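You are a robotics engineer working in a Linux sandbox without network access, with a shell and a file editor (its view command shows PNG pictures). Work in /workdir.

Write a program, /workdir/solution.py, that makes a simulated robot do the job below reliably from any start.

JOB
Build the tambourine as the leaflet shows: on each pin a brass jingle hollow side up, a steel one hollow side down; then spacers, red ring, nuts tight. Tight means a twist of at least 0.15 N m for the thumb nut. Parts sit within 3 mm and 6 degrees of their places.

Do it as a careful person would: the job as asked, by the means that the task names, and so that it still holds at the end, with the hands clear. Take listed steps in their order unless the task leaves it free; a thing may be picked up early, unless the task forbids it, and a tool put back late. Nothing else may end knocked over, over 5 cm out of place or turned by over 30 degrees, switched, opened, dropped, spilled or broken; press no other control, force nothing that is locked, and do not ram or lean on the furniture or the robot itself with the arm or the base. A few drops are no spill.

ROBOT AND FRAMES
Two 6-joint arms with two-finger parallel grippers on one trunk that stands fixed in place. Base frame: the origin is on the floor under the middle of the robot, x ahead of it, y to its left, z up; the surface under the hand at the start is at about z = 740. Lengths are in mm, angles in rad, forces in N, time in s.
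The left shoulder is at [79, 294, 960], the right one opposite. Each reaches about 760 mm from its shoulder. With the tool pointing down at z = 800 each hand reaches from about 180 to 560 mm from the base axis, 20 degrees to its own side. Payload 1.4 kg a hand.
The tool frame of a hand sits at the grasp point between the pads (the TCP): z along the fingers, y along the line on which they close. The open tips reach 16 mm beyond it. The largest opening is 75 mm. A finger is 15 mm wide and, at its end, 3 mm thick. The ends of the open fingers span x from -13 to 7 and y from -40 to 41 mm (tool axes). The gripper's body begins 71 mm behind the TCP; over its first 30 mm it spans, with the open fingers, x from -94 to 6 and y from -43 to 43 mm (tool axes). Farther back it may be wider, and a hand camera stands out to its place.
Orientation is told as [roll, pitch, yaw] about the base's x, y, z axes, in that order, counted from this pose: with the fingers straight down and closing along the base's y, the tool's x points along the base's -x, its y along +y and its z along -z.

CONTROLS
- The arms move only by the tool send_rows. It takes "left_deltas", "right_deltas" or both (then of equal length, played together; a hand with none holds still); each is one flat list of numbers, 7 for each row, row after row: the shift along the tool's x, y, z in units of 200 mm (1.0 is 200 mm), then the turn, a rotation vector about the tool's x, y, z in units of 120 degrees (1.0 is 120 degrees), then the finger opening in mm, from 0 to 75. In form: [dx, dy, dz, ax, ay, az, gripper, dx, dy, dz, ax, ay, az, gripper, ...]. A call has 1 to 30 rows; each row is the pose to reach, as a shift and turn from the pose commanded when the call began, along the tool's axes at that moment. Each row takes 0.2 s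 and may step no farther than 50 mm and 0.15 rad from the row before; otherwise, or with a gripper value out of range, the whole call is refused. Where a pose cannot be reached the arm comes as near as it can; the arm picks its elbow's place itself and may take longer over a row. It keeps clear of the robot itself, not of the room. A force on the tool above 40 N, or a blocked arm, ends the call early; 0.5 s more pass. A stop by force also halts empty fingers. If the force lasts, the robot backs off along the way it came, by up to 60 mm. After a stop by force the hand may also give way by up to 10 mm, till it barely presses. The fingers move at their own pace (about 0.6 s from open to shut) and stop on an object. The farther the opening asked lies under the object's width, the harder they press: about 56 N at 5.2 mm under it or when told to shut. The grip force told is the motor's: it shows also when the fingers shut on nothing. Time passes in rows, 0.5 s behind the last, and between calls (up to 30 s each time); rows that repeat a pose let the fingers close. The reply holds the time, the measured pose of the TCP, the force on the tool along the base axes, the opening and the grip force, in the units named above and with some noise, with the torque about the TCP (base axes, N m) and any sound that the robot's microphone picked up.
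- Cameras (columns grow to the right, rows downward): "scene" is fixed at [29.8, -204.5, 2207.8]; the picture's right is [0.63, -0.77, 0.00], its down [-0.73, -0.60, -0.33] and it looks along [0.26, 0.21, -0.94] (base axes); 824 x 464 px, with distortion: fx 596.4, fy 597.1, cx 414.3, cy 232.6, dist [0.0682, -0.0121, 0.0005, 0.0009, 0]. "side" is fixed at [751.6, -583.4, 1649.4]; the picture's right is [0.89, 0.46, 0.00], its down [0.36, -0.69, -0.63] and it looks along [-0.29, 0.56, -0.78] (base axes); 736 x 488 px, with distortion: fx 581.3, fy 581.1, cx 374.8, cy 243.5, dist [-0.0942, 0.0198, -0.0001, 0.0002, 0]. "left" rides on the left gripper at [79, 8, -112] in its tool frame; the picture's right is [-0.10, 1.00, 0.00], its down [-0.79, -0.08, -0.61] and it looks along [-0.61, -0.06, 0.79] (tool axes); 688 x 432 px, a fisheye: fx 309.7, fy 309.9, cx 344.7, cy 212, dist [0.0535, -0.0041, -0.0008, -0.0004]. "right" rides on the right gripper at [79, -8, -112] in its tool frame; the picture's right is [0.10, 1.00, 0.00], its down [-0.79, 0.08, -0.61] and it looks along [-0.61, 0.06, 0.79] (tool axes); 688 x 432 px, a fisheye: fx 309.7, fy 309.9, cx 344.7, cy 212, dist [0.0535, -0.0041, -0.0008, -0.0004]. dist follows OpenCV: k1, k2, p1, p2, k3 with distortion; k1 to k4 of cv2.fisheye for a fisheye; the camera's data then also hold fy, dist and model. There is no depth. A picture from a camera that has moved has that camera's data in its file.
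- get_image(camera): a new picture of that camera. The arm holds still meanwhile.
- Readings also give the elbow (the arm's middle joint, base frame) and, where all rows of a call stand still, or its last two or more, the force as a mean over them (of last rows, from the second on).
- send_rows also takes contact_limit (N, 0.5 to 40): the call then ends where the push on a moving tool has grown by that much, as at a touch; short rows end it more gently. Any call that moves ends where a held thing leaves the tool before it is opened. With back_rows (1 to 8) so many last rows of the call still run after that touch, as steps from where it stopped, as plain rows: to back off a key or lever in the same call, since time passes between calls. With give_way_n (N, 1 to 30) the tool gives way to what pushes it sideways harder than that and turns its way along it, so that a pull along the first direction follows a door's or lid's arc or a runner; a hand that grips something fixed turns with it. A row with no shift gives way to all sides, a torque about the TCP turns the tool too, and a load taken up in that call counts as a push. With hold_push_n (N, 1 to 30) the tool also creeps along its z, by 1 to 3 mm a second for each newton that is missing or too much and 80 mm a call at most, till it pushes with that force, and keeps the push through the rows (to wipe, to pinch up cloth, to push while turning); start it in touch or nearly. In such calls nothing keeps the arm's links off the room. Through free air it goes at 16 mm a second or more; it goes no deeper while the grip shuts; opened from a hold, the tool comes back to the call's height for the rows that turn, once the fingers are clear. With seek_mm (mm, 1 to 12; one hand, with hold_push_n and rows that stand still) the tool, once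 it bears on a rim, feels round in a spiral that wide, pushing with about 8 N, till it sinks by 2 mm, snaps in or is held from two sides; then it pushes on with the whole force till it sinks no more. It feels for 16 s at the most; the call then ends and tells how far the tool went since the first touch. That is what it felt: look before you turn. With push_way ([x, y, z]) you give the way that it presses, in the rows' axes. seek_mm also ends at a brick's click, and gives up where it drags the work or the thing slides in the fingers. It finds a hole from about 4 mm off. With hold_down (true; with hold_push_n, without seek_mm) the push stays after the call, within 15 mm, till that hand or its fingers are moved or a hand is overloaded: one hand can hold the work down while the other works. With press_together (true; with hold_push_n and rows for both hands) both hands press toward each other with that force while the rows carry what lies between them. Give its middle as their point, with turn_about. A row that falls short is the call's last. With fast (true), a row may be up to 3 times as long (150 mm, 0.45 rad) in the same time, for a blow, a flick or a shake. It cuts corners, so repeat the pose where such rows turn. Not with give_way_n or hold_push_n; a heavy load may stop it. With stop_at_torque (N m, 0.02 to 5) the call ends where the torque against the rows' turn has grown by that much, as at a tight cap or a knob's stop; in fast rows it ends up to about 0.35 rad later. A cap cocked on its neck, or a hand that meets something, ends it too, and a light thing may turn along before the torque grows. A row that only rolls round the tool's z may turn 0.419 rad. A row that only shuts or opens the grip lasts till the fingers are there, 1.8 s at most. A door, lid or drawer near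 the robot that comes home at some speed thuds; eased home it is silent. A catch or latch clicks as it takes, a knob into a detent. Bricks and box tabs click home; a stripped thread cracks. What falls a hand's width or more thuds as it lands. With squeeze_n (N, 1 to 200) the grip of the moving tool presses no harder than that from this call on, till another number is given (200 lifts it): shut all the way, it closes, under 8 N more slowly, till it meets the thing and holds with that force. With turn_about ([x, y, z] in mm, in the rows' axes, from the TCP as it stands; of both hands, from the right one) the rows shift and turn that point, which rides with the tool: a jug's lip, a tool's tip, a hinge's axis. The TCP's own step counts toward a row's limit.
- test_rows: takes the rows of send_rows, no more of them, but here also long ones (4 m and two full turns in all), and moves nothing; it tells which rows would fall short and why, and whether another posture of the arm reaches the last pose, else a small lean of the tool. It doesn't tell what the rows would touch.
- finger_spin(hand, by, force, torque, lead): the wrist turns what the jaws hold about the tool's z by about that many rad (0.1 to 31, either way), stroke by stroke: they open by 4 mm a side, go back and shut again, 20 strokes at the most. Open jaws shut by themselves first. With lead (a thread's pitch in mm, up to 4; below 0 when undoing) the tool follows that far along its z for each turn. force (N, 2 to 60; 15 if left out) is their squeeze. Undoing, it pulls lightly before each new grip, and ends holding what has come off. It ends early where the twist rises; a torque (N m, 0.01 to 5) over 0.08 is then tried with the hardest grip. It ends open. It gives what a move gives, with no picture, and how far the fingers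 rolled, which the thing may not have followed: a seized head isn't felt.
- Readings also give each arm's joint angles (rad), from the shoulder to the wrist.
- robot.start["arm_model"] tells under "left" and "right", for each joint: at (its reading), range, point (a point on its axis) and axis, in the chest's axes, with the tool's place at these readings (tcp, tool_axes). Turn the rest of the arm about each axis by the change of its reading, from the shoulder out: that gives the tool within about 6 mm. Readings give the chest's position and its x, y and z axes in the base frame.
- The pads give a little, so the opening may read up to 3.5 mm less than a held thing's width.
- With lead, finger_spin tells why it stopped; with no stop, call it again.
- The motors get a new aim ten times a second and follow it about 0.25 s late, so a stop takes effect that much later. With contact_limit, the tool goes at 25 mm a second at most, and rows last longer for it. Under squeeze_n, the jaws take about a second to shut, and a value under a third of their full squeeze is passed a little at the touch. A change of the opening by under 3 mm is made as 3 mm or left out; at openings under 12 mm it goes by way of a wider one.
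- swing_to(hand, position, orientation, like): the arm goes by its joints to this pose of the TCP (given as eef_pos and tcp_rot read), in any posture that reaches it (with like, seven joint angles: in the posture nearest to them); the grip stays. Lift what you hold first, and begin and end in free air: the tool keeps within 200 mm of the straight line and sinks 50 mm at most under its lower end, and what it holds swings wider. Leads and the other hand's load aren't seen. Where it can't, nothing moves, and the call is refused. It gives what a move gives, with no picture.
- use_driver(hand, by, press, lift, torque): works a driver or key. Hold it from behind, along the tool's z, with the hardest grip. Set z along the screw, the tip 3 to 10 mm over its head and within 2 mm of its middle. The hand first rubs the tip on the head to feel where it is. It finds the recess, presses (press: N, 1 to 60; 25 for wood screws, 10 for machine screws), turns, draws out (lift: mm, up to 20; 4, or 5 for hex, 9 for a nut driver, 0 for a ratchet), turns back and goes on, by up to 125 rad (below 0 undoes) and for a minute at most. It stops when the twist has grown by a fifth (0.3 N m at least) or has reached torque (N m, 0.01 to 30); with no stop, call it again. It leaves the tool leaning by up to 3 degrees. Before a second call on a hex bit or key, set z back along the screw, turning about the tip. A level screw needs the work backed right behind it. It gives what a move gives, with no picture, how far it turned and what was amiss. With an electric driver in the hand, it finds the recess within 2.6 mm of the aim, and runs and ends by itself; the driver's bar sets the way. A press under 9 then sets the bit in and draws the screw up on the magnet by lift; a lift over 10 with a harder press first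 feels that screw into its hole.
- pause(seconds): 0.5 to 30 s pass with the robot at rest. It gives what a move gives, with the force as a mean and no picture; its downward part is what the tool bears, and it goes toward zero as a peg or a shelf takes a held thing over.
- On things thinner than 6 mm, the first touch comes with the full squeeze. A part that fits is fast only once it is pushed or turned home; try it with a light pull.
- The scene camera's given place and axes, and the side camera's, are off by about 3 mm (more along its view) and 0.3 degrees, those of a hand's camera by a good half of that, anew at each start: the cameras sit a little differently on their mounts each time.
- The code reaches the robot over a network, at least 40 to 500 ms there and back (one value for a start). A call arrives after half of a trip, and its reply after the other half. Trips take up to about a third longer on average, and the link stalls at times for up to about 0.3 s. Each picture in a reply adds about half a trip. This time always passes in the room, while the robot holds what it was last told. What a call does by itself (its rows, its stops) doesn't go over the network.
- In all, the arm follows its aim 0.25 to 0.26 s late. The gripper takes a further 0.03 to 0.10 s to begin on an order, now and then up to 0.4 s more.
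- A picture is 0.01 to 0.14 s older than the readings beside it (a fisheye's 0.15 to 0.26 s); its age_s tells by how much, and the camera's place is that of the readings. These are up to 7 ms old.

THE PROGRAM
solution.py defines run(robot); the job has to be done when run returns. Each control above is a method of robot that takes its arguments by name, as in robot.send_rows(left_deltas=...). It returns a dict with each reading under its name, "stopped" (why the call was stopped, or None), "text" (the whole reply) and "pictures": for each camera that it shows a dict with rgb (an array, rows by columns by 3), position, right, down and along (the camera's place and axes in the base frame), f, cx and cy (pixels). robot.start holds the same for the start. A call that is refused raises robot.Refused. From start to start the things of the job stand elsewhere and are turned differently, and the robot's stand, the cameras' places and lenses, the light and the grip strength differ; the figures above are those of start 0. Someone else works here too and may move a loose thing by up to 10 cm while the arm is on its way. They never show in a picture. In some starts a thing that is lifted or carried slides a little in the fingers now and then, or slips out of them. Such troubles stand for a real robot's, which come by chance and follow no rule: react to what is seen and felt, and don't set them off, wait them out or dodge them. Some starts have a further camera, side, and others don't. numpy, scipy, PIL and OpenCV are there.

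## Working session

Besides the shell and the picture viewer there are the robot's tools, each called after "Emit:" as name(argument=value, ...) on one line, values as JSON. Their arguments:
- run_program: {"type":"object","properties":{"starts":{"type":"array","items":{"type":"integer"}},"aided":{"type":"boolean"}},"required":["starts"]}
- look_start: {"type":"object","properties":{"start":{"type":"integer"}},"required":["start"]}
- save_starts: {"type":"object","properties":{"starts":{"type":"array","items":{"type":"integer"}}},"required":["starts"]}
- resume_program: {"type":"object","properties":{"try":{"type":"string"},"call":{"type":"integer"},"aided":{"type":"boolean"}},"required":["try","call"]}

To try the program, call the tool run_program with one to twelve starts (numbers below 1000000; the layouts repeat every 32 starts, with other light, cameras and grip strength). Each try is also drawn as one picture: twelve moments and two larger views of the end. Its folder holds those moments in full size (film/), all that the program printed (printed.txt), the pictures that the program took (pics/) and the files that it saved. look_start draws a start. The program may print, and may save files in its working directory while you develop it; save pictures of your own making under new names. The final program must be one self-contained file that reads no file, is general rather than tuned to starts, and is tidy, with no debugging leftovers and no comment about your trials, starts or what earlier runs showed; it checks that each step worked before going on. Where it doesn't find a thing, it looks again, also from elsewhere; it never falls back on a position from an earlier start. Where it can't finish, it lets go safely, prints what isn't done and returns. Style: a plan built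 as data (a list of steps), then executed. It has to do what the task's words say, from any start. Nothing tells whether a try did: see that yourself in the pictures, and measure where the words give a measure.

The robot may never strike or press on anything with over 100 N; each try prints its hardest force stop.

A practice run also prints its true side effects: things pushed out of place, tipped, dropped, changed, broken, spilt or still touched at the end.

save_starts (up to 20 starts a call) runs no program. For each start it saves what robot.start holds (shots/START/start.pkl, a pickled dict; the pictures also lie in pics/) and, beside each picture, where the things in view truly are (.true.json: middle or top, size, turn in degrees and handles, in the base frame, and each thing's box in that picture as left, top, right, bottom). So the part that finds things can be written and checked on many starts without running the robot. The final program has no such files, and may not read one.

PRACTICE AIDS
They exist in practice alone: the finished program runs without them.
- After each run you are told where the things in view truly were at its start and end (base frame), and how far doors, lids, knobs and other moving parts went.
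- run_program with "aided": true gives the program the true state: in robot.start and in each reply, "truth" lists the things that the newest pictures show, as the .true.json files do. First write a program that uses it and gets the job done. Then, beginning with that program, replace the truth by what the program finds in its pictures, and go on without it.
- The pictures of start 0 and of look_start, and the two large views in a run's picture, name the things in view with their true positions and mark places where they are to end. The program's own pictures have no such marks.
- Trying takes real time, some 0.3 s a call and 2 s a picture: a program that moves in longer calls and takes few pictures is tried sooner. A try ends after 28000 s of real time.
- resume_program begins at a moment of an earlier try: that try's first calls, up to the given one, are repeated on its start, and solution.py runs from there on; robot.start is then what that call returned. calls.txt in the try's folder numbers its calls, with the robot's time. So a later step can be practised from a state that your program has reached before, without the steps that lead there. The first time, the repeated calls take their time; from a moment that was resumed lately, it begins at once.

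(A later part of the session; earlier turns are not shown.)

```bash
cd /workdir && cat src/40_arm.py
```

```text
# -------------------------------------------------------------------------------------------- arms

SHOULDER, WRIST, FINE = np.array([0, 1, 0, 0, 0, 0]), np.array([0, 0, 0, 0, 1, 1]), [1, 4, 5]
# A landmark's name, the joints' readings, the camera's place and axes as they were reckoned, and the pose seen.
Sighting = namedtuple("Sighting", "name q p R pose")


class Arm:
    """One arm. Poses are true ones: the joints' readings are put right by what the camera has shown."""

    FRICTION = np.array([0.009, 0.022, 0.013, 0.012, 0.013, 0.011])
    FLEX = np.array([0, 0.9, 1.8, 10.5, 8, 0]) / 1000
    ZERO_SPREAD = np.array([0.008, 0.008, 0.008, 0.07, 0.07, 0.07])
    RUN_UP = np.array([0.020, 0.050, 0.040, 0.040, 0.030, 0.030])
    STIFFNESS = np.array([80, 80, 80, 10, 10, 10]) * 1000.0  # N mm for each radian short of the aim

    def __init__(self, robot, side):
        start = robot.start
        self.robot, self.side = robot, side
        self.chain = Chain(start["arm_model"][side], np.array(start["chest position"]))
        self.shoulder = self.chain.points[0]
        self.zero, self.flex, self.offset = -self.FLEX * self.chain.load(self.chain.rest), self.FLEX, np.zeros(3)
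        self.take(start)
        self.aim, self.grip, self.adrift = self.q.copy(), 75.0, True
        view, (p, R) = View(start["pictures"][side]), self.chain.pose(self.q)
        self.told_mount = self.mount = R.T @ (view.p - p), R.T @ view.R
        self.lags, self.sightings, self.held, self.wall = [], [], None, NEAREST_WALL
        self.lens = view
        view.p, view.R = self.mount
        for body in gripper_bodies(45):
            view.cover(view.free, body, 5)

    def take(self, reply):
        """Note a reply's readings. The tool's place is read more finely than the joints, and refines them."""
        q = np.array(reply[self.side + "_joint angles"])[Chain.USED]
        p, _, rates = self.chain.jacobian(q)
        rates = rates[:3]
        self.q = q + rates.T @ np.linalg.solve(rates @ rates.T + 1e3 * np.eye(3), reply[self.side + "_eef_pos"] - p)
        self.opening = reply[self.side + "_opening"]
        self.force, self.torque = (np.array(reply[self.side + key]) for key in ("_force", "_torque"))
        CLOCK[0] = reply["clock"]  # DEV
        return reply

    def true(self, q):
        """The joints' true angles at these readings: their zeros are off, and they bend under the arm's weight."""
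        return q + self.zero + self.flex * self.chain.load(q)

    def pose(self, q=None):
        p, R = self.chain.pose(self.true(self.q if q is None else q))
        return p + self.offset, R

    def skeleton(self, q):
        """The tool's true position and axes, and the joints' true places."""
        p, R, joints, _ = self.chain.frames(self.true(q))
        return p + self.offset, R, joints + self.offset

    def rates(self, q, local=np.zeros(3)):
        """How far a point of the tool moves for each radian of each joint."""
        return self.chain.jacobian(self.true(q), local)[2][:3]

    def point(self, local, q=None):
        p, R = self.pose(q)
        return p + local @ R.T

    def facing(self, heading):
        """An easy posture with the arm pointing this way and the fingers down."""
        more = wrap(heading - bearing(self.chain.points[3] - self.shoulder)) * self.chain.axes[0, 2]
        return np.array([self.chain.rest[0] + more, 0.4, 1.65, 1.09, np.pi / 2, 0])

    def joints_for(self, p, R, near=None, margin=0.03):
        """Readings at which the tool truly has this pose, or None if it is out of reach."""
        near = self.facing(bearing(p - self.shoulder)) if near is None else near
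        true, miss = self.chain.solve(p - self.offset, R, self.true(near), -0.2)
        q = 2 * true - self.true(true)
        q += true - self.true(q)
        inside = (q > self.chain.range[:, 0] + margin).all() and (q < self.chain.range[:, 1] - margin).all()
        return q if miss < 0.5 and inside else None

    def at_ease(self, p, R, margin, outward=22.0):
        """Readings for a pose from which the hand can also go straight up and a little outward, or None."""
        q = self.joints_for(p, R, margin=margin)
        beyond = p + 25 * UP + outward * ray(bearing(p - self.shoulder))
        return q if q is not None and self.joints_for(beyond, R, q) is not None else None

    def lag(self, q, way):
        """How far each joint stays behind its aim after turning this way; with no way, its sag."""
        sides = []
        for sign in (1, -1):
            total, weight = 0.03 * sign * self.FRICTION, np.full(6, 0.03)
            for age, (where, ways, lag) in enumerate(self.lags[::-1]):
                share = (ways == sign) * 0.95 ** age * (np.exp(-norm(where[1:5] - q[1:5]) / 0.12) + 0.02)
                total, weight = total + share * lag, weight + share
            sides.append(total / weight)
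        return np.where(way > 0, sides[0], np.where(way < 0, sides[1], (sides[0] + sides[1]) / 2))

    def play(self, aims, grip=None, **options):
        """Send joint aims as rows. Steps too long for one row are split."""
        self.grip = self.grip if grip is None else float(np.clip(grip, 0, 75))
        low, high = self.chain.range.T
        rows, last = [], self.aim
        for aim in np.clip(aims, low + 0.003, high - 0.003):
            (p0, R0), (p1, R1) = self.chain.pose(last), self.chain.pose(aim)
            parts = int(max(norm(p1 - p0) / 46, norm(turn_of(R0.T @ R1)) / 0.143) / (2.8 if "fast" in options else 1)) + 1
            rows += [last + (aim - last) * k / parts for k in range(1, parts + 1)]
            last = aim
        while rows:
            count = len(rows) if len(rows) <= 30 else min(30, len(rows) - 16)
            (p0, R0), deltas = self.chain.pose(self.aim), []
            for aim in rows[:count]:
                p, R = self.chain.pose(aim)
                deltas += [*(R0.T @ (p - p0) / 200), *(turn_of(R0.T @ R) / np.radians(120)), self.grip]
            reply = self.take(self.robot.send_rows(**{self.side + "_deltas": [float(d) for d in deltas]}, **options))
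            self.aim, rows = aim, rows[count:]
            if reply["stopped"] or "out of reach" in reply["text"]:
                self.aim, self.adrift = self.q.copy(), True
                say("ADRIFT", self.side, reply["stopped"], repr(reply["text"][-300:]))  # DEV
                if "left the tool" in (reply["stopped"] or ""):
                    self.held = None
                if reply["stopped"] and "torque grew" not in reply["stopped"]:
                    raise Trouble(f"the {self.side} hand stopped: {reply['stopped']}")
                break
        return reply

    def anchor(self):
        """In free air, make the commanded pose known again after a call that left it unknown."""
        if self.adrift:
            self.aim = self.q.copy()
            p, R = self.chain.pose(self.aim)
            with contextlib.suppress(self.robot.Refused):
                self.take(self.robot.swing_to(
                    hand=self.side, position=p.tolist(), like=np.insert(self.aim, 2, 0).tolist(),
                    orientation=Rotation.from_matrix(R @ FINGERS_DOWN).as_euler("xyz").tolist()))
                self.adrift = False

    def follow(self, path, grip=None, settle=4, press=0.0, **options):
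        """Run along joint waypoints, leading each joint by its friction and by what it takes to press down (N).

        After `settle` more rows the leads are eased off.
        """
        path = np.array([self.q, *path])
        steps, goal = np.diff(path, axis=0), path[-1]
        forth, back, sag = (self.lag(goal, np.full(6, way)) for way in (1, -1, 0))
        way, aims = np.zeros(6), []
        for index, step in enumerate(steps):
            ahead = path[min(index + 3, len(steps))] - path[index]
            way = np.where((np.abs(ahead) > 0.002) & (ahead * step > 0), np.sign(step), way)
            aims.append(path[index + 1] + np.where(way > 0, forth, np.where(way < 0, back, sag))
                        - press * self.rates(path[index + 1])[2] / self.STIFFNESS)
        self.way, self.lead = way, aims[-1]
        return self.play(aims + ([aims[-1]] * settle + [goal + sag] if settle else []), grip, **options)

    def line(self, p, R, step, start=None):
        """Joint waypoints along the straight line to a pose."""
        q = self.q if start is None else start
        p0, R0 = self.pose(q)
        swing = turn_of(R0.T @ R)
        count = int(max(norm(p - p0) / step, norm(swing) / 0.12)) + 1
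        path = []
        for k in range(1, count + 1):
            q = self.joints_for(p0 + (p - p0) * k / count, R0 @ turn(swing * k / count), q, 0)
            if q is None:
                raise Trouble(f"the {self.side} hand cannot reach {np.round(p)}")
            path.append(q)
        return path

    def upward(self, q, by, step=35.0):
        """Joint waypoints straight up; where the arm is at its stretch, the shoulder alone lifts the hand."""
        count, path = int(by / step) + 1, []
        for _ in range(count):
            p, R = self.pose(q)
            straight = self.joints_for(p + by / count * UP, R, q)
            if straight is None or norm(straight - q) > 0.4:
                straight = q + SHOULDER * by / count / self.rates(q)[2, 1]
            q = straight
            path.append(q)
        return path

    def move(self, p, R, step=35.0, **options):
        """Go straight to a pose."""
        return self.follow(self.line(p, R, step), **options)

    def rise(self, by, step=35.0, **options):
        return self.follow(self.upward(self.q, by, step), **{"settle": 0, **options})

    def circle(self, centre, by, shift, step=0.13):
        """Joint waypoints that turn the hand clockwise about an upright axis while that shifts, as far as they can."""
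        (p, R), count, path = self.pose(), int(abs(by) / step) + 1, [self.q]
        for k in range(1, count + 1):
            swing = turn(-by * k / count * UP)
            q = self.joints_for(centre + swing @ (p - centre) + shift * k / count, swing @ R, path[-1], 0.05)
            if q is None:
                break
            path.append(q)
        return path[1:]

    def route(self, goal):
        """Joint waypoints that rise clear of the parts, cross over and come down on the goal."""
        if self.adrift:
            if self.pose()[0][2] < CROSSING - 30:
                self.rise(CROSSING - 20 - self.pose()[0][2])
            self.anchor()
        (p0, R0), (p1, R1) = self.pose(), self.pose(goal)
        if gap(p0, p1) < 30 and norm(turn_of(R0.T @ R1)) < 0.3 and p0[2] > p1[2] - 10:
            return [self.q + (goal - self.q) * k / 2 for k in (1, 2)]
        up = self.upward(self.q, CROSSING - p0[2], 40) if p0[2] < CROSSING - 10 else [self.q]
        down = self.upward(goal, CROSSING - p1[2], 30)[::-1] if p1[2] < CROSSING - 10 else []
        start, end = up[-1], (down + [goal])[0]
        count = int(max(norm(p1 - p0) / 40, np.abs(end - start).max() / 0.125)) + 1
        across = [start + (end - start) * k / count for k in range(1, count)]
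        heights = np.linspace(self.pose(start)[0][2], self.pose(end)[0][2], count + 1)[1:]
        across = [q + SHOULDER * (z - self.pose(q)[0][2]) / self.rates(q)[2, 1] for q, z in zip(across, heights)]
        return up + across + down + [goal]

    def reach(self, p, R):
        goal = self.joints_for(p, R)
        if goal is None:
            raise Trouble(f"the {self.side} hand cannot reach {np.round(p)}")
        return goal

    def travel(self, p, R, **options):
        """Go to a pose over the top of everything."""
        return self.follow(self.route(self.reach(p, R)), **options)

    def approach(self, p, R, drop=25.0, learn=True, **options):
        """Come down on a pose slowly, every joint after a run-up of its own, so that its lag is known."""
        goal = self.reach(p, R)
        rates = self.rates(goal)
        back = self.upward(goal, drop)[-1] - goal
        signs = np.where(np.abs(back) > self.RUN_UP / 2, np.sign(back), 0)
        ways = [np.where(signs, signs, way) for way in itertools.product((1, -1), repeat=6)]
        back = min((way * np.clip(np.abs(back), self.RUN_UP, 1.5 * self.RUN_UP) for way in ways),
                   key=lambda back: norm(rates @ back - drop * UP))
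        reply = self.follow(self.route(goal + back) + [goal + back * k / 7 for k in range(7, -1, -1)], **options)
        if learn and not self.adrift:
            self.lags = self.lags[-40:] + [(goal, self.way, self.lead - self.q)]
        say("  approach", self.side, (self.q - goal) * 1000, self.pose()[0] - p)  # DEV
        return reply

    def swing_onto(self, local, target, joints=FINE):
        """Joint angles that bring points of the tool nearest to their targets by these joints alone."""
        q, points = self.q.copy(), np.atleast_2d(local)
        weight = np.tile([1, 1, 0.3], len(points))
        for _ in range(4):
            rates = np.vstack([self.rates(q, point)[:, joints] for point in points])
            q[joints] += np.linalg.lstsq(rates * weight[:, None], (target - self.point(local, q)).ravel() * weight,
                                         rcond=None)[0]
        return q

    def shift(self, change, rows=1, hold=4, relax=True):
        """Turn some joints by so much and leave the others at rest in the middle of their friction."""
        rest = self.q + self.lag(self.q, 0 * change)
        rest = np.clip(self.aim, rest - 0.4 * self.FRICTION, rest + 0.4 * self.FRICTION)
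        led = np.where(change, self.q + self.lag(self.q, np.sign(change)), rest)
        aims = [led + change * k / rows for k in range(1, rows + 1)] + [led + change] * hold
        return self.play(aims + [np.where(change, self.q + change + self.lag(self.q, 0 * change), rest)] * relax)

    def line_up(self, local, target):
        """Turn the wrist till the shoulder's arc leads points of the tool through their targets."""
        for slack in (0.3, 0.45, 0.6, 0.8):
            change = (self.swing_onto(local, target) - self.q) * WRIST
            rates = np.array([self.rates(self.q, point) for point in np.atleast_2d(local)])
            misses = rates @ change
            if norm(misses - rates[..., 1] * misses[:, 2].mean() / rates[:, 2, 1].mean(), axis=1).max() < slack:
                break
            change *= np.abs(change) * norm(rates, axis=1).max(0) > 0.2
            before = self.q  # DEV
            self.shift(change)
            say("      nudge", change[4:] * 1000, (self.q - before) * 1000)  # DEV

    def dip(self, local, height, relax=False):
        """Bring a point of the tool to this height by the shoulder alone; what stops it is pressed lightly."""
        by = height - self.point(local)[2]
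        return self.shift(SHOULDER * by / self.rates(self.q, local)[2, 1], int(abs(by) / 6) + 1, 2, relax)

    def set_grip(self, opening, rows=5, **options):
        return self.play([self.aim] * rows, opening, **options)

    def look(self):
        """A picture from the hand, with the camera's true place and the gripper blanked out."""
        reply = self.robot.get_image(camera=self.side)
        view = View(reply["pictures"][self.side])
        view.truth, view.told = reply.get("truth"), (view.p, view.R)  # DEV
        view.q = self.q
        view.tool = p, R = self.pose()
        view.p, view.R = p + R @ self.mount[0], R @ self.mount[1]
        for body in gripper_bodies(self.opening):
            view.cover(view.free, body @ R.T + p, 5)
        return view

    def would_see(self, points, p, R):
        """Which of the points the camera shows past the gripper with the tool at this pose."""
        return sample(self.lens.free, self.lens.pixels((points - p) @ R)[None])[0] > 0.5

    def crowding(self, q, opening, obstacles):
        """How deep (mm) the hand would come into the room's bounds or into upright cylinders (x, y, radius, top)."""
        p, R, joints = self.skeleton(q)
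        half, wide = opening / 2, max(opening / 2 + 25, 45)
        side = [(7, half, 17), (-5, half + 3, 17), (7, half + 7, 0), (-20, half + 7, 0), (7, half + 14, -25),
                (-41, half + 14, -25), (8, wide, -63), (-94, wide, -63), (93, 22, -103)]
        body = np.vstack([side, np.multiply(side, [1, -1, 1])]) @ R.T + p
        x, y, z = np.vstack([body, joints[3] + [45, 45, 0], joints[4] + [35, 35, 0], joints[4] - [35, 0, 0]]).T
        depth = [TABLE + 5 - z[[8, 17]], (200 - x) * (z > 800) * (np.abs(y) < 430),
                 2 * (y - self.wall + 18), 0.2 * (x - 725 - 0.5 * (z - TABLE))]
        for ox, oy, radius, top in obstacles:
            depth.append(np.minimum(radius + 7 - np.hypot(x - ox, y - oy), top + 5 - z))
        return sum(max(0.0, part.max()) for part in depth)

    def calibrate(self, landmarks):
        """Fit the arm's zeros, bending and place and the camera's mount to the sightings of flat-lying rings.

        landmarks maps a name to (Pose, spread of its place in mm). However far the wrist's zeros are off, the
        fingertips are read about right in an easy posture. Gives the refined poses and each sighting's misfit.
        """
        names = [name for name in landmarks if any(name == sighting.name for sighting in self.sightings)]
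        slack = np.diag([0.0015, 0.0015, 0.004, 0.8, 0.8, 0.4]) ** 2
        whiten = [np.linalg.cholesky(np.linalg.inv(np.linalg.inv(pose.weight + 1e-4 * np.eye(6)) + slack)).T
                  for *_, pose in self.sightings]
        easy = self.facing(-0.2 * np.sign(self.shoulder[1]))
        easy_load, *loads = (self.chain.load(q) for q in [easy] + [sighting.q for sighting in self.sightings])
        spread = np.r_[self.ZERO_SPREAD, 0.35 * self.FLEX, [1.6] * 3, [0.003] * 3, 5, 5, 4,
                       np.ravel([[landmarks[name][1]] * 2 + [0.1] for name in names])]

        def unpack(x):
            v = x * spread
            flex = self.FLEX + v[6:12]
            zero = v[:6] - 0.5 * flex * easy_load
            offset = v[18:21] + self.chain.pose(easy)[0] - self.chain.pose(easy + zero + flex * easy_load)[0]
            mount = self.told_mount[0] + v[12:15], turn(v[15:18]) @ self.told_mount[1]
            places = {n: Pose(landmarks[n][0].t + [*m[:2], 0], turn(m[2] * UP) @ landmarks[n][0].R)
                      for n, m in zip(names, v[21:].reshape(-1, 3))}
            return zero, flex, offset, mount, places

        def misses(x):
            zero, flex, offset, mount, places = unpack(x)
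            out = []
            for (name, q, eye, axes, pose), white, load in zip(self.sightings, whiten, loads):
                p, R = self.chain.pose(q + zero + flex * load)
                into = axes @ (R @ mount[1]).T
                t = eye + into @ (places[name].t - p - offset - R @ mount[0])
                out.append(white @ np.r_[turn_of(into @ places[name].R @ pose.R.T), t - pose.t])
            return np.reshape(out, (-1, 6))

        x, weights = np.zeros(len(spread)), 1.0
        for _ in range(2):
            x = least_squares(lambda x: np.r_[x, (weights * misses(x)).ravel()], x, max_nfev=6).x
            weights = (1 + (misses(x) / 2.5) ** 2) ** -0.5
        self.zero, self.flex, self.offset, self.mount, places = unpack(x)
        return places, norm(misses(x), axis=1)
```

```bash
cd /workdir && cat src/50_bench.py
```

```text
# ------------------------------------------------------------------ knowing where everything lies

MIDDLE = np.array([500.0, 50.0, TABLE])
SURE = {"pin ring": 0.45, "red ring": 0.4, "brass jingle": 0.4, "steel jingle": 0.55, "spacer": 0.55, "nut": 0.62}
ROUGH = [0.06, 0.06, 0.06, 20, 20, 20]


def level(pose):
    """The pose of a ring laid flat on the table."""
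    return Pose(at_height(pose.t, TABLE), turn(pose.yaw * UP))


def turned_like(pose, yaw, period):
    """The pose turned about its axis by whole periods to come nearest to this yaw."""
    pose.R = pose.R @ turn((yaw + wrap(pose.yaw - yaw, period) - pose.yaw) * UP)
    return pose


def support(pose, votes):
    """The weight of the votes (yaw, weight) that have a ring's studs or wide holes where this pose has them."""
    return sum(weight for yaw, weight in votes if abs(wrap(yaw - pose.yaw, 3 * POST_STEP)) < POST_STEP / 2)


def voted(pose, votes):
    return max((Pose(pose.t, pose.R @ turn(k * POST_STEP * UP)) for k in (0, 1, -1)),
               key=lambda trial: support(trial, votes))


def bare_mat(view):
    """Where on a grid over the top the picture shows bare mat from well above, and the grid's points."""
    mat, free, points = plan_view(view, view.colours["mat"], np.array([400, 200]), TABLE + 2, 680, 4.0)
    return (mat * free > 0.4) & (norm(points - view.p, axis=2) < 1.8 * (view.p[2] - TABLE)), points


class Bench:
    """The two arms and what their cameras and the fixed ones know of the work top."""

    def __init__(self, robot):
        self.robot = robot
        self.left, self.right = Arm(robot, "left"), Arm(robot, "right")
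        self.cameras = [name for name in ("scene", "side") if name in robot.start["pictures"]]
        self.loose = {kind: [] for kind in LOOKS}
        self.mirages = {kind: [] for kind in LOOKS}  # where a thing seemed to lie, but a closer look found none
        self.views, self.landmarks = [], {}
        self.ring, self.ring_lost, self.capped = None, False, False
        self.fitted = [[] for _ in range(9)]

    def park(self, arm):
        side = np.sign(arm.shoulder[1])
        place = np.array([210, 420 * side, 960])
        if norm(arm.pose()[0] - place) > 40:
            arm.travel(place, attitude(0.5 * side, 0), settle=0)

    def make_room_for(self, arm):
        self.park(self.left if arm is self.right else self.right)

    def note(self, view, centre=MIDDLE, reach=750.0, kinds=LOOKS):
        """Add the loose things that a picture shows to those known."""
        for kind in kinds:
            for place, _ in spot(view, kind, centre, reach, SURE[kind]):
                built_in = self.ring and "ring" not in kind and abs(gap(place, self.ring.t) - BOLT_CIRCLE) < 18
                if not built_in:
                    self.forget(kind, place)
                    self.loose[kind].append(place)
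        self.views = self.views[-5:] + [view]
        mat, points = bare_mat(view)
        self.left.wall = points[0, mat.sum(0) > 25, 1].max(initial=self.left.wall)

    def forget(self, kind, place):
        apart = 150 if "ring" in kind else 30
        self.loose[kind] = [known for known in self.loose[kind] if gap(known, place) > apart]

    def overview(self):
        """Look over the whole top with the fixed cameras, the arms out of their way."""
        for arm in (self.left, self.right):
            self.park(arm)
        self.loose, self.views = {kind: [] for kind in LOOKS}, []
        for camera in self.cameras[::-1]:
            reply = self.robot.get_image(camera=camera)
            view = View(reply["pictures"][camera])
            for arm in (self.left, self.right):
                p, R, joints = arm.skeleton(arm.q)
                hand = p - 90 * R[:, 2]
                for a, b, size in ((*joints[1:3], 45), (*joints[2:4], 45), (joints[3], hand, 70),
                                   (hand, p, 55), (hand, hand - 70 * R[:, 0], 70), (hand, p + R @ arm.mount[0], 35)):
                    corners = size * np.array(list(itertools.product((1, -1), repeat=3)))
                    view.cover(view.free, np.vstack([a + corners, b + corners]), 1)
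            self.note(view)
        say("overview", {k: np.round(v)[:, :2].tolist() for k, v in self.loose.items() if v})  # DEV

    def look_down(self, arm, place, height=930.0):
        """A picture of a place from high up, from as near as the hand can come."""
        way = place - arm.shoulder
        self.make_room_for(arm)
        for radius in np.arange(min(norm(way[:2]) + 10, 560), 150, -30):
            for lean in (0, 0.2, 0.4):
                p, R = at_height(arm.shoulder + radius * ray(bearing(way)), height), attitude(bearing(way), lean)
                q = arm.joints_for(p, R, margin=0.08)
                if q is not None and arm.crowding(q, 75, []) < 3:
                    arm.travel(p, R)
                    return arm.look()
        raise Trouble(f"the {arm.side} hand cannot look at {np.round(place)}")

    def sweep(self, arm, enough):
        """Search the arm's side of the top with its own camera till enough is found."""
        side = np.sign(arm.shoulder[1])
        for x, y in ((300, 300), (330, 80), (310, 520), (520, 450), (560, 250), (500, 50)):
            if enough():
                return
            place = np.array([x, y * side, TABLE])
            self.note(self.look_down(arm, place), place, 260.0)

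    def find(self, arm, kind):
        """The nearest loose thing of a kind; if none is known it is looked for."""
        def likely():
            return [place for place in self.loose[kind] if all(gap(place, one) > 25 for one in self.mirages[kind])]

        if not likely():
            self.overview()
            self.sweep(arm, likely)
        if not self.loose[kind]:
            raise Trouble(f"no loose {kind} is to be seen")
        return min(likely() or self.loose[kind], key=lambda place: gap(place, arm.shoulder))

    def obstacles(self, around, skip=None):
        """Upright cylinders (x, y, radius, top) for what stands near a place, but for the thing at `skip`."""
        found = []
        for kind, places in self.loose.items():
            for place in places:
                if kind in PARTS:
                    found.append((*place[:2], PARTS[kind].radius, TABLE + PARTS[kind].stored + PARTS[kind].half))
                elif skip is None or gap(place, skip) > 30:
                    found += [(*point[:2], 12, TABLE + BLACK_HEIGHT)
                              for point in place + BOLT_CIRCLE * ray(np.arange(24) * np.pi / 12)]
        if self.ring and (skip is None or gap(self.ring.t, skip) > 30):
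            found += [(*self.ring.post(index, 0)[:2], 5, TABLE + (STUD_TOP if index in STUDS else PIN_TOP))
                      for index in range(9)]
        return [one for one in found if gap(one, around) < 200 and (skip is None or gap(one, skip) > 12)]

    def room(self, ignore=()):
        """Grid points of the top and the width of bare mat round each; the discs in `ignore` count as bare."""
        bare = 0
        for view in self.views:
            mat, points = bare_mat(view)
            bare = bare | mat
        bare = cv2.medianBlur(bare.astype(np.uint8), 3)
        for x, y, radius, _ in self.obstacles(np.array([350, 150])) + self.obstacles(np.array([350, 400])):
            bare[np.hypot(points[..., 0] - x, points[..., 1] - y) < radius] = 0
        for place, radius in ignore:
            bare[norm(points[..., :2] - place[:2], axis=2) < radius] = 1
        return points, 4 * cv2.distanceTransform(bare, cv2.DIST_L2, 5)

    def ring_model(self):
        """Outline, colour test and marks by which the tambourine shows at this stage."""
        bare = 23.0 if any(self.fitted[index] for index in PINS) else 14.0
        posts = [index for index in (STUDS if self.capped else range(9)) if "nut" not in self.fitted[index]]
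        hidden = [(BOLT_CIRCLE * ray(index * POST_STEP) + (PARTS[kind].seat + PARTS[kind].half) * UP,
                   PARTS[kind].radius + 3) for index in range(9) for kind in self.fitted[index]]
        if self.capped:
            top = RED_SEAT + RED_HEIGHT
            return (ring_outline(RED_SEAT, top, RED_BEVEL, [disc for disc in hidden if disc[0][2] > top]), red_edge,
                    lambda view, pose: post_marks(view, pose, posts) + hole_marks(view, pose, PINS, top))
        return ring_outline(hidden=hidden), black_edge, lambda view, pose: post_marks(view, pose, posts, bare)

    def seated_marks(self, view, weight):
        """The middles of the topmost parts on the posts, as marks for the fit."""
        marks = []
        for index, kinds in enumerate(self.fitted):
            for kind in kinds[-1:]:
                seat = BOLT_CIRCLE * ray(index * POST_STEP) + PARTS[kind].seat * UP
                seen = see_part(view, kind, Pose(self.ring.place(seat)), [0.01, 0.01, 0.01, 3, 3, 0.5], (6, 4, 3, 2))
                if seen.share > 0.6 and seen.count > 20:
                    marks.append(([seat] * 2, [view.pixels(seen.t)] * 2, np.eye(2), [weight] * 2))
        return marks

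    @staticmethod
    def turn_to_pins(view, pose):
        return turn_to_holes(view, pose, RED_SEAT + RED_HEIGHT, PINS)

    def see_ring(self, view, covered=False):
        """The tambourine's pose in a hand's picture, or None unless it shows about where it was."""
        outline, test, marks = self.ring_model()
        fixed = [] if self.capped else self.seated_marks(view, 2.0 if covered else 1.2)
        spread = np.array([0.003, 0.003, 0.03, 5, 5, 3.5 if covered or self.capped else 2.2])
        start = adjust(view, *join(*fixed), self.ring, self.ring, spread, 1.5)[0] if len(fixed) > 1 else None
        if self.capped:
            start = self.turn_to_pins(view, fit(view, outline, test, self.ring, spread, (20, 12, 6, 3)))
        pose = fit(view, outline, test, start if self.capped else self.ring, spread,
                   (6 if start else 9, 5, 3, 2, 2), start, marks, fixed)
        found = len(marks(view, pose)) + len(fixed)
        say("    ring", round(pose.share, 2), pose.count, found, pose.t - self.ring.t, turn_of(pose.R @ self.ring.R.T) * 57.3)  # DEV
        if pose.share < 0.55 or pose.count + 5 * len(fixed) < 20 or found < 1:
            return None
        self.ring = level(pose)
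        return pose

    def lose_ring(self):
        self.ring_lost = True
        raise Trouble("the tambourine is not where it was")

    def sight(self, view, kind, near, spread):
        """A ring's pose in a hand's picture, wherever it lies near a place, and how sure its turn is."""
        built, nuts = kind == "pin ring", [index for index in STUDS if "nut" in self.fitted[index]]
        outline, test, marks = self.ring_model() if built else (RED_OUTLINE, red_edge, hole_marks)
        for place, _ in spot(view, "red ring" if built and self.capped else kind, near, 140.0, 0.12)[:2]:
            pose = fit(view, ring_outline() if built and not self.capped else outline, test, Pose(place), spread,
                       (22, 14, 8, 4, 3))
            if built and nuts:
                pose, sure = turn_to_nuts(view, pose, nuts, self.ring.yaw)
                pose = self.turn_to_pins(view, pose)
            elif built:
                pose, sure = turn_to_posts(view, pose, STUDS if self.capped else range(9),
                                           23.0 if any(self.fitted) else 14.0)
                pose, sure = turned_like(pose, self.ring.yaw if self.ring else 0, 3 * POST_STEP), sure / 14
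            else:
                pose, sure = turn_to_wide_holes(view, pose)
            pose = fit(view, outline, test, pose, spread, (3, 2, 2), extra=marks)
            say("  sight", kind, round(pose.share, 2), pose.count, round(sure, 1), pose.t, turn_of(pose.R)[:2] * 57.3, round(np.degrees(pose.yaw), 1))  # DEV
            if pose.share > 0.55 and pose.count > 45:
                return pose, sure
        return None, 0.0

    def viewpoints(self, arm, centre):
        """Varied poses from which the hand's camera sees much of a ring."""
        rim = centre + BOLT_CIRCLE * ray(np.arange(18) * np.pi / 9)
        facing, poses = bearing(centre - arm.shoulder), []
        for turned, lean, height in ((0, 0, 880), (1.1, 0, 825), (-1.1, 0, 825), (0, 0.55, 830), (0.6, 0.3, 860),
                                     (-0.6, 0.3, 860), (0, 0, 820)):
            options = []
            for back, more in itertools.product(range(-60, 300, 30), (0, 0.2, 0.4)):
                R = attitude(facing + turned, lean + more)
                p = at_height(centre - back * ray(facing) + 30 * ray(facing + turned), height)
                q = arm.joints_for(p, R, margin=0.12)
                if q is not None and arm.crowding(q, 75, []) < 3:
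                    options.append((arm.would_see(rim, p, R).sum() - gap(p, centre) / 40 - 5 * more, back, more, p, R))
            if options and max(options)[0] > 4:
                poses.append(max(options)[3:])
        return poses

    def sightings(self, arm, kind, place):
        """Look at a ring from one side after another; gives each picture, the pose in it, and how sure its turn is."""
        self.make_room_for(arm)
        for p, R in self.viewpoints(arm, place):
            if arm.joints_for(p, R) is not None:
                arm.approach(p, R, grip=75)
                view = arm.look()
                seen, sure = self.sight(view, kind, place, ROUGH)
                if sure > 0.6:
                    yield view, seen, sure

    def study(self, arm, count, spread):
        """Look at the pin ring from several sides, which gives both its pose and the arm's true geometry."""
        place = self.ring.t if self.ring else self.find(arm, "pin ring")
        name, pose, votes = len(self.landmarks), None, []
        for view, seen, sure in self.sightings(arm, "pin ring", place):
            self.landmarks.setdefault(name, (Pose(place, level(seen).R), spread))
            votes.append((seen.yaw, sure))
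            seen = turned_like(seen, self.landmarks[name][0].yaw, POST_STEP)
            arm.sightings.append(Sighting(name, view.q, view.p, view.R, seen))
            places, misfits = arm.calibrate(self.landmarks)
            pose = places[name]
            say("   misfits", misfits, pose.t - place)  # DEV
            if misfits.max() > 16 or gap(pose.t, place) > 10 + 3 * spread:
                del arm.sightings[-len(votes):]
                arm.calibrate(self.landmarks)
                votes = []
                break
            if len(votes) == count:
                break
        if len(votes) < 2:
            self.loose["pin ring"] = []
            raise Trouble("the pin ring is not where it was seen")
        say("studied", arm.side, pose.t, np.degrees(pose.yaw), arm.zero * 1000, arm.offset)  # DEV
        return voted(pose, votes)

    def locate(self, arm, kind, place):
        """A ring's pose from the hand's pictures, as many as it takes to be sure of its turn."""
        votes = []
        for _, seen, sure in self.sightings(arm, kind, place):
            votes.append((seen.yaw, sure))
            pose = voted(level(seen), votes)
            if support(pose, votes) > 1.2 + 0.5 * sum(sure for _, sure in votes):
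                break
        if not votes:
            self.loose[kind] = []
            raise Trouble(f"the {kind} is not where it was seen")
        return pose
```

```bash
cd /workdir && cat src/60_job.py
```

```text
# ------------------------------------------------------------------------------- handling small parts

PAD = np.array([-1.0, 0.0, 10.0])  # the point between the fingertips at which parts are held
LEANS = np.arange(0, 0.99, 0.06)
WIDE = 9, 7, 5, 3, 2, 2
PECKS = (0, 0), (0, 0), (0, 0), (-2, 0), (2, 0), (0, 1.8), (0, -1.8), (-4, 0), (4, 0)


def tip_drop(R):
    """How far the lowest corner of the fingertips lies below the point at which parts are held."""
    return max(-R[2] @ (np.array([x, 0, 17]) - PAD) for x in (-5, 7))


def hand_at(part, origin, R):
    """The tool's place for holding a part that lies with its origin there, the fingertips clear of the ground."""
    return origin + max(0.0, tip_drop(R) - part.room) * UP - R @ PAD


def jaws_for(part):
    return min(2 * part.radius + 24, 70)


def lean_of(R):
    return np.arccos(np.clip(abs(R[2, 2]), 0, 1))


def carried(frame, pose):
    """The base frame's pose of what has this pose in the frame (position, axes)."""
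    return Pose(frame[0] + frame[1] @ pose.t, frame[1] @ pose.R, pose.share, pose.count)


def within(frame, pose):
    """A pose told in the frame (position, axes)."""
    return carried((-frame[1].T @ frame[0], frame[1].T), pose)


def see_part(view, kind, prior, spread, reaches):
    return fit(view, part_outline(kind), EDGES[kind], prior, spread, reaches)


def see_lying(view, kind, origin, slack):
    """The pose of a part that lies flat near this origin, its distance from the camera unsure by the slack."""
    sight, best = (origin - view.p) / norm(origin - view.p), Pose(origin)
    for deeper in (0, 1.5, -1.5):
        start = Pose(origin + deeper * slack * sight)
        trial = see_part(view, kind, start, [0.01, 0.01, 0.01, slack, slack, slack], WIDE)
        best = trial if trial.share > best.share + 0.05 else best
        if best.share > 0.85:
            break
    return best


def see_in_hand(view, kind, held):
    """The pose in the tool's frame of a part that was held so; it may have slid or turned between the fingers.

    One picture tells little of the part's distance, so it is free to shift one way only: across the line
    of sight, or down where it has slid.
    """
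    down, view = -view.tool[1][2], view.told_in(view.tool)
    trust = 0.9 if kind == "steel jingle" else 0.4  # in the hole rather than the outline: steel mirrors what is near

    def seen_from(start, way, spread, tilting):
        frame = np.zeros(3), turn([0, -np.arctan2(way[2], way[0]), 0])
        seen, start = view.told_in(frame), within(frame, start)
        pose = see_part(seen, kind, start, [tilting, tilting, 0.02, spread, 0.4, 0.05], (4, 3, 2, 2))
        eye = eye_marks(seen, pose, *EYES[kind])
        if eye:
            spread = np.array([1e-4, 1e-4, 1e-4, 3, 3, 0.01])
            centred = adjust(seen, *join(*eye), pose, pose, spread, 3.0)[0]
            if norm(centred.t - pose.t) < 2 * trust:
                pose.t, pose.share = pose.t + trust * (centred.t - pose.t), pose.share + 0.4
        return carried(frame, pose)

    across = np.cross([0, 1, 0], held.t - view.p)
    best = first = seen_from(held, across, 0.7, 0.002 if kind == "steel jingle" else 0.02)
    if first.share < 0.7:
        for slide, tilt in itertools.product((0, 2.5, -2.5, 5, -5, 8), (0, -0.15, 0.15, -0.35, 0.35)):
            trial = seen_from(Pose(held.t + slide * down, turn([0, tilt, 0]) @ held.R), down, 1.5, 0.04)
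            trial.share -= 0.3 * abs(tilt)
            best = trial if trial.share > max(best.share, first.share + 0.25) else best
    return best


class Handwork(Bench):
    """Taking, putting down and threading jingles, spacers and nuts."""

    def __init__(self, robot):
        super().__init__(robot)
        # How much farther from the camera than they looked the held parts have been; steel glares, and looks large.
        self.depth_errors = {kind: [2.8 if kind == "steel jingle" else 0.0] for kind in PARTS}
        self.depth_error = 0.0

    def grasp_attitude(self, arm, part, origin, lean, opening):
        """The best attitude with this lean for taking or putting down a part, or None."""
        facing, around, options = bearing(origin - arm.shoulder), self.obstacles(origin, origin), []
        for turned in np.arange(-1.8, 1.81, 0.2):
            R = attitude(facing + turned, lean)
            q = arm.at_ease(hand_at(part, origin, R), R, 0.12)
            if q is not None and q[2] > 1.0 - lean:  # a stretched elbow lands badly; leaning spares it
                options.append((arm.crowding(q, opening, around) + abs(turned), turned, R))
        return min(options)[2] if options and min(options)[0] < 14 else None

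    def post_attitude(self, arm, kind, index, lean, worst=8.0):
        """The best attitude with this lean for putting a part on a post, or None."""
        part = PARTS[kind]
        origin = self.ring.post(index, part.tip - part.mouth)
        rim = self.ring.t + BOLT_CIRCLE * ray(np.arange(36) * np.pi / 18) + BLACK_HEIGHT * UP
        worth = np.exp(-norm(rim - origin, axis=1) / 120)
        facing, around, options = bearing(origin - arm.shoulder), self.obstacles(origin, origin), []
        for turned in np.arange(-1.8, 1.81, 0.15):
            R = attitude(facing + turned, lean)
            p = origin - R @ PAD
            q = arm.at_ease(p - 10 * UP, R, 1.6 / worst)
            if q is not None:
                roll = norm(np.linalg.pinv(arm.rates(q, PAD)[:, FINE])[2, :2])
                cost = (arm.crowding(q, 2 * part.radius + 10, around) + 60 * roll
                        - 0.5 * worth @ arm.would_see(rim, p + 20 * UP, R) - 3 * turned * (kind == "nut"))
                options += [(cost, turned, R)] if roll < 0.05 else []
        return min(options)[2] if options and min(options)[0] < worst else None

    def least_lean(self, arm, kind, place, index=None):
        """The most upright attitude for taking a part that also serves for putting it on a post, or None."""
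        part = PARTS[kind]
        for lean in LEANS:
            R = self.grasp_attitude(arm, part, at_height(place, TABLE + part.stored), lean, jaws_for(part))
            if R is not None and (index is None or self.post_attitude(arm, kind, index, lean) is not None):
                return R
        return None

    def fetch(self, arm, kind, place, index=None):
        """Pick up the part that lies near a place."""
        part = PARTS[kind]
        opening, origin = jaws_for(part), at_height(place, TABLE + part.stored)
        self.make_room_for(arm)
        for _ in range(4):
            R = self.least_lean(arm, kind, origin, index)
            if R is None:
                raise Trouble(f"the {kind} at {np.round(place)} is out of reach")
            arm.follow(arm.route(arm.upward(arm.reach(hand_at(part, origin, R), R), 35)[-1]), grip=75)
            view = arm.look()
            self.forget(kind, place)
            self.note(view, origin, 130.0, [kind])
            near = [known for known in self.loose[kind] if gap(known, origin) < 130]
            if not near:
                self.mirages[kind].append(place)
                raise Trouble(f"the {kind} is not where it was seen")
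            place = min(near, key=lambda known: gap(known, origin))
            seen = see_lying(view, kind, at_height(place, origin[2]), 7.0)
            t = truth_of(view, kind, origin)  # DEV
            say("  fetch", arm.side, kind, np.round(place[:2]), "lean", round(lean_of(R), 2), round(seen.share, 2), seen.count, seen.t - at_height(place, origin[2]), t and seen.t - t["centre"])  # DEV
            moved, origin = gap(place, origin), seen.t if seen.share > 0.4 else at_height(place, origin[2])
            if moved < 20:
                break
        misses = []
        for slack in (2.0, 2.3, 2.6, 2.9, 3.2, 3.5):
            goal = hand_at(part, origin, R) - 0.7 * sum(misses) / (len(misses) + 1)
            arm.approach(goal, R, grip=opening)
            misses.append(arm.pose()[0] - goal)
            seen = see_lying(arm.look(), kind, origin, 4.0)
            say("  around", round(seen.share, 2), seen.count, seen.t - origin, arm.pose()[0] - hand_at(part, seen.t, R))  # DEV
            if seen.share < 0.35:
                self.mirages[kind].append(place)
                arm.rise(30, 10)
                raise Trouble(f"the {kind} does not show between the fingers")
            origin = seen.t
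            if np.abs(arm.pose()[0] - hand_at(part, origin, R)).max() < slack:
                break
        else:
            raise Trouble(f"the fingers do not come to rest round the {kind}")
        held = within(arm.pose(), Pose(origin))
        arm.set_grip(0, squeeze_n=40)
        say("  closed", arm.opening, held.t)  # DEV
        if abs(arm.opening - 2 * part.radius + 1) > 3:
            arm.set_grip(opening)
            arm.rise(30, 10)
            raise Trouble(f"the fingers missed the {kind}")
        arm.held = kind, Pose(held.t * [1, 0, 1], held.R)
        self.depth_error = np.mean(self.depth_errors[kind])
        self.forget(kind, place)
        arm.rise(16, 6)

    def let_go(self, arm, by=12.0):
        """Open the fingers a little and draw the hand away upward."""
        arm.shift(np.zeros(6), hold=0)
        arm.set_grip(arm.opening + by, 4)
        arm.held = None
        arm.rise(30, 10)

    def free_place(self, near, keep_off=()):
        """A bare place for a small part, close to a place, where the left hand reaches straight down."""
        points, room = self.room()
        cost = norm(points[..., :2] - near[:2], axis=2) + 20 * np.clip(50 - room, 0, None)
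        cost += 20 * np.clip(norm(points[..., :2] - self.left.shoulder[:2], axis=2) - 430, 0, None)
        cost += 20 * np.clip(300 - points[..., 0], 0, None) + 20 * np.clip(points[..., 1] - 520, 0, None)
        for centre in keep_off:
            cost += 20 * np.clip(165 - norm(points[..., :2] - centre[:2], axis=2), 0, None)
        return at_height(points[np.unravel_index(cost.argmin(), cost.shape)], TABLE)

    def put_down(self, arm, place):
        """Stand the small part that the hand holds on the mat."""
        kind, held = arm.held
        origin = at_height(place, TABLE + PARTS[kind].fallen)
        R = self.grasp_attitude(arm, PARTS[kind], origin, lean_of(held.R), 2 * PARTS[kind].radius + 12)
        if R is None:
            raise Trouble(f"the {kind} cannot be put down at {np.round(place)}")
        arm.approach(origin + 5 * UP - R @ held.t, R)
        arm.dip(held.t, origin[2] - 2)
        self.loose[kind].append(at_height(arm.point(held.t), TABLE))
        self.let_go(arm)

    def ring_past(self, arm, view):
        """The tambourine's pose from a picture in which the held part hides some of it, or None."""
        part, held = PARTS[arm.held[0]], carried(view.tool, arm.held[1])
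        view.cover(view.free, held.place(np.vstack([
            (part.radius + 1) * ray(np.arange(12) * np.pi / 6) + z * UP for z in (-part.half - 1, part.half + 2)])), 2)
        return self.see_ring(view)

    def measure(self, arm, index):
        """From one picture: the held part's mouth (tool frame), the post's tip, and the line of sight."""
        view = arm.look()
        kind, held = arm.held[0], see_in_hand(view, *arm.held)
        say("    held", round(held.share, 2), held.count, held.t, turn_of(view.tool[1] @ held.R)[:2] * 57.3)  # DEV
        if held.share < 0.35:
            raise Trouble(f"the {kind} does not show between the fingers")
        arm.held = kind, held
        seen, ring = carried(view.tool, held), self.ring_past(arm, view) or self.lose_ring()
        mouth = seen.place(PARTS[kind].mouth * UP)
        sight = (mouth - view.p) / norm(mouth - view.p)
        a, b = truth_of(view, kind, mouth), truth_of(view, "pin ring", mouth)  # DEV
        record(arm=arm.side, kind=kind, index=index, call=CALLS[0], p=view.p, R=view.R, tool=view.tool, opening=arm.opening, seen=seen, ring=ring, fitted=[list(f) for f in self.fitted], a=a, b=b, capped=self.capped)  # DEV
        if a and b and gap(a["centre"], mouth) < 20:  # DEV
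            e = (seen.t - ring.post(index, 0)) - (np.array(a["centre"]) - at_height(b["centre"], 740) - (self.ring.post(index, 0) - self.ring.t))  # DEV
            h = ray(bearing(sight))  # DEV
            say("    TRUTH", kind, np.array([e @ h, e @ np.cross(UP, h), e[2]]), round(np.degrees(np.arccos(-sight[2]))))  # DEV
        p, R = view.tool
        return R.T @ (mouth + self.depth_error * sight - p), ring.post(index, PARTS[kind].tip), sight

    def hover(self, arm, index):
        """Hold the part level over a post, so that the wrist alone can line it up. Gives what measure does."""
        kind, held = arm.held
        part = PARTS[kind]
        attitudes = (self.post_attitude(arm, kind, index, max(lean_of(held.R) + more, 0), worst)
                     for worst in (8, 14) for more in (0, -0.04, 0.04, -0.08, 0.08))
        R = next((R for R in attitudes if R is not None), None)
        if R is None:
            raise Trouble(f"post {index} is out of reach")
        self.make_room_for(arm)
        mouth, tip = held.place(part.mouth * UP), self.ring.post(index, part.tip)
        for _ in range(4):
            touch = arm.reach(tip - R @ mouth, R)
            arm.approach(*arm.pose(touch + SHOULDER * 22 / arm.rates(touch, mouth)[2, 1]), drop=15)
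            mouth, tip, sight = self.measure(arm, index)
            axis = R @ arm.held[1].R[:, 2]
            say("   hover", (arm.swing_onto(mouth, tip) - arm.q)[FINE] * 1000, arm.point(mouth) - tip)  # DEV
            if axis[2] < np.cos(0.09):
                R = turn(np.cross(axis, UP)) @ R
            elif (np.abs(arm.swing_onto(mouth, tip) - arm.q)[4:] < [0.04, 0.18]).all():
                break
        return mouth, tip, sight

    def thread(self, arm, index):
        """Bring the held part's hole over the tip of a post and down onto it, feeling about if it bears on it."""
        kind, part, sunk = arm.held[0], PARTS[arm.held[0]], False
        mouth, tip, sight = self.hover(arm, index)
        ahead = ray(bearing(sight))
        aside = np.cross(UP, ahead)
        for forth, across in PECKS:
            arm.line_up(mouth, tip + forth * ahead + across * aside)
            for push in (9, 13):
                arm.dip(mouth, tip[2] - push)
                e = arm.point(mouth) - tip  # DEV
                say("   dip", push, np.array([e @ ahead, e @ aside, e[2]]), arm.force)  # DEV
                if not 1.5 < tip[2] - arm.point(mouth)[2] < part.sink + 0.8:
                    break
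            view = arm.look()
            expected = carried(view.tool, arm.held[1])
            seen = see_part(view, kind, expected, [0.02, 0.02, 0.01, 0.7, 0.7, 0.7], (3, 2, 2))
            offset = arm.point(mouth) - tip
            say("   contact", np.array([offset @ ahead, offset @ aside, offset[2]]), round(seen.share, 2), seen.count, seen.t - expected.t, "depth %.1f" % self.depth_error)  # DEV
            if kind == "nut" and offset[2] < -7.5:
                self.lose_ring()
            if offset[2] < -part.sink and norm(offset[:2]) < 7:
                if sunk or (seen.share > 0.25 and norm(seen.t - expected.t) < 1.8):
                    self.depth_errors[kind].append(self.depth_error)
                    return
                sunk = True
            elif -3 < offset[2] < 7:
                self.depth_error += 0.9 * offset[2]
            arm.dip(mouth, tip[2] + 14, relax=True)
            before = arm.held[1].t
            mouth, tip, sight = self.measure(arm, index)
            sunk &= norm(arm.held[1].t - before) < 1.5
            if arm.pose()[1][2] @ arm.held[1].R[:, 2] < np.cos(0.14):
                mouth, tip, sight = self.hover(arm, index)
        raise Trouble(f"the {kind} does not go onto post {index}")

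    def is_seated(self, arm, kind, index):
        """Whether a picture from the hand shows the part in its place on the post."""
        arm.rise(10, settle=3)
        view = arm.look()
        seat = Pose((self.see_ring(view) or self.ring).post(index, PARTS[kind].seat))
        seen = see_part(view, kind, seat, [0.05, 0.05, 0.01, 3, 3, 1.5], WIDE)
        t = truth_of(view, kind, seat.t)  # DEV
        say("  seated", kind, index, round(seen.share, 2), seen.count, seen.t - seat.t, "brass %.2f" % coverage(view, "brass", seat, 8, 19), t and (t["centre"], t["tilt"], t["foot_top_z"]))  # DEV
        if kind == "steel jingle":
            return coverage(view, "brass", seat, 8, 19) < 0.06
        return seen.share > 0.4 and norm(seen.t - seat.t) < 6

    def take_for(self, kind, index):
        """Pick up a part for a post, with the hand that has to lean less for it."""
        options = []
        for arm in (self.right, self.left) if "jingle" in kind else (self.left,):
            place = self.find(arm, kind)
            R = self.least_lean(arm, kind, place, index)
            if R is not None:
                options.append((lean_of(R) + 0.15 * len(options), arm.side, arm, place))
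        if not options:
            raise Trouble(f"no {kind} is within reach")
        arm, place = min(options)[2:]
        self.fetch(arm, kind, place, index)
        return arm

    def slip_on(self, kind, index):
        """Put a jingle or a spacer on a post."""
        arm = self.right if self.right.held else self.left if self.left.held else self.take_for(kind, index)
        self.thread(arm, index)
        if kind == "spacer":
            p, R = arm.pose()
            arm.move(p - 12 * UP, R, 4, settle=1)
        self.let_go(arm)
        if not self.is_seated(arm, kind, index):
            raise Trouble(f"the {kind} is not on post {index}")
        self.fitted[index].append(kind)
```

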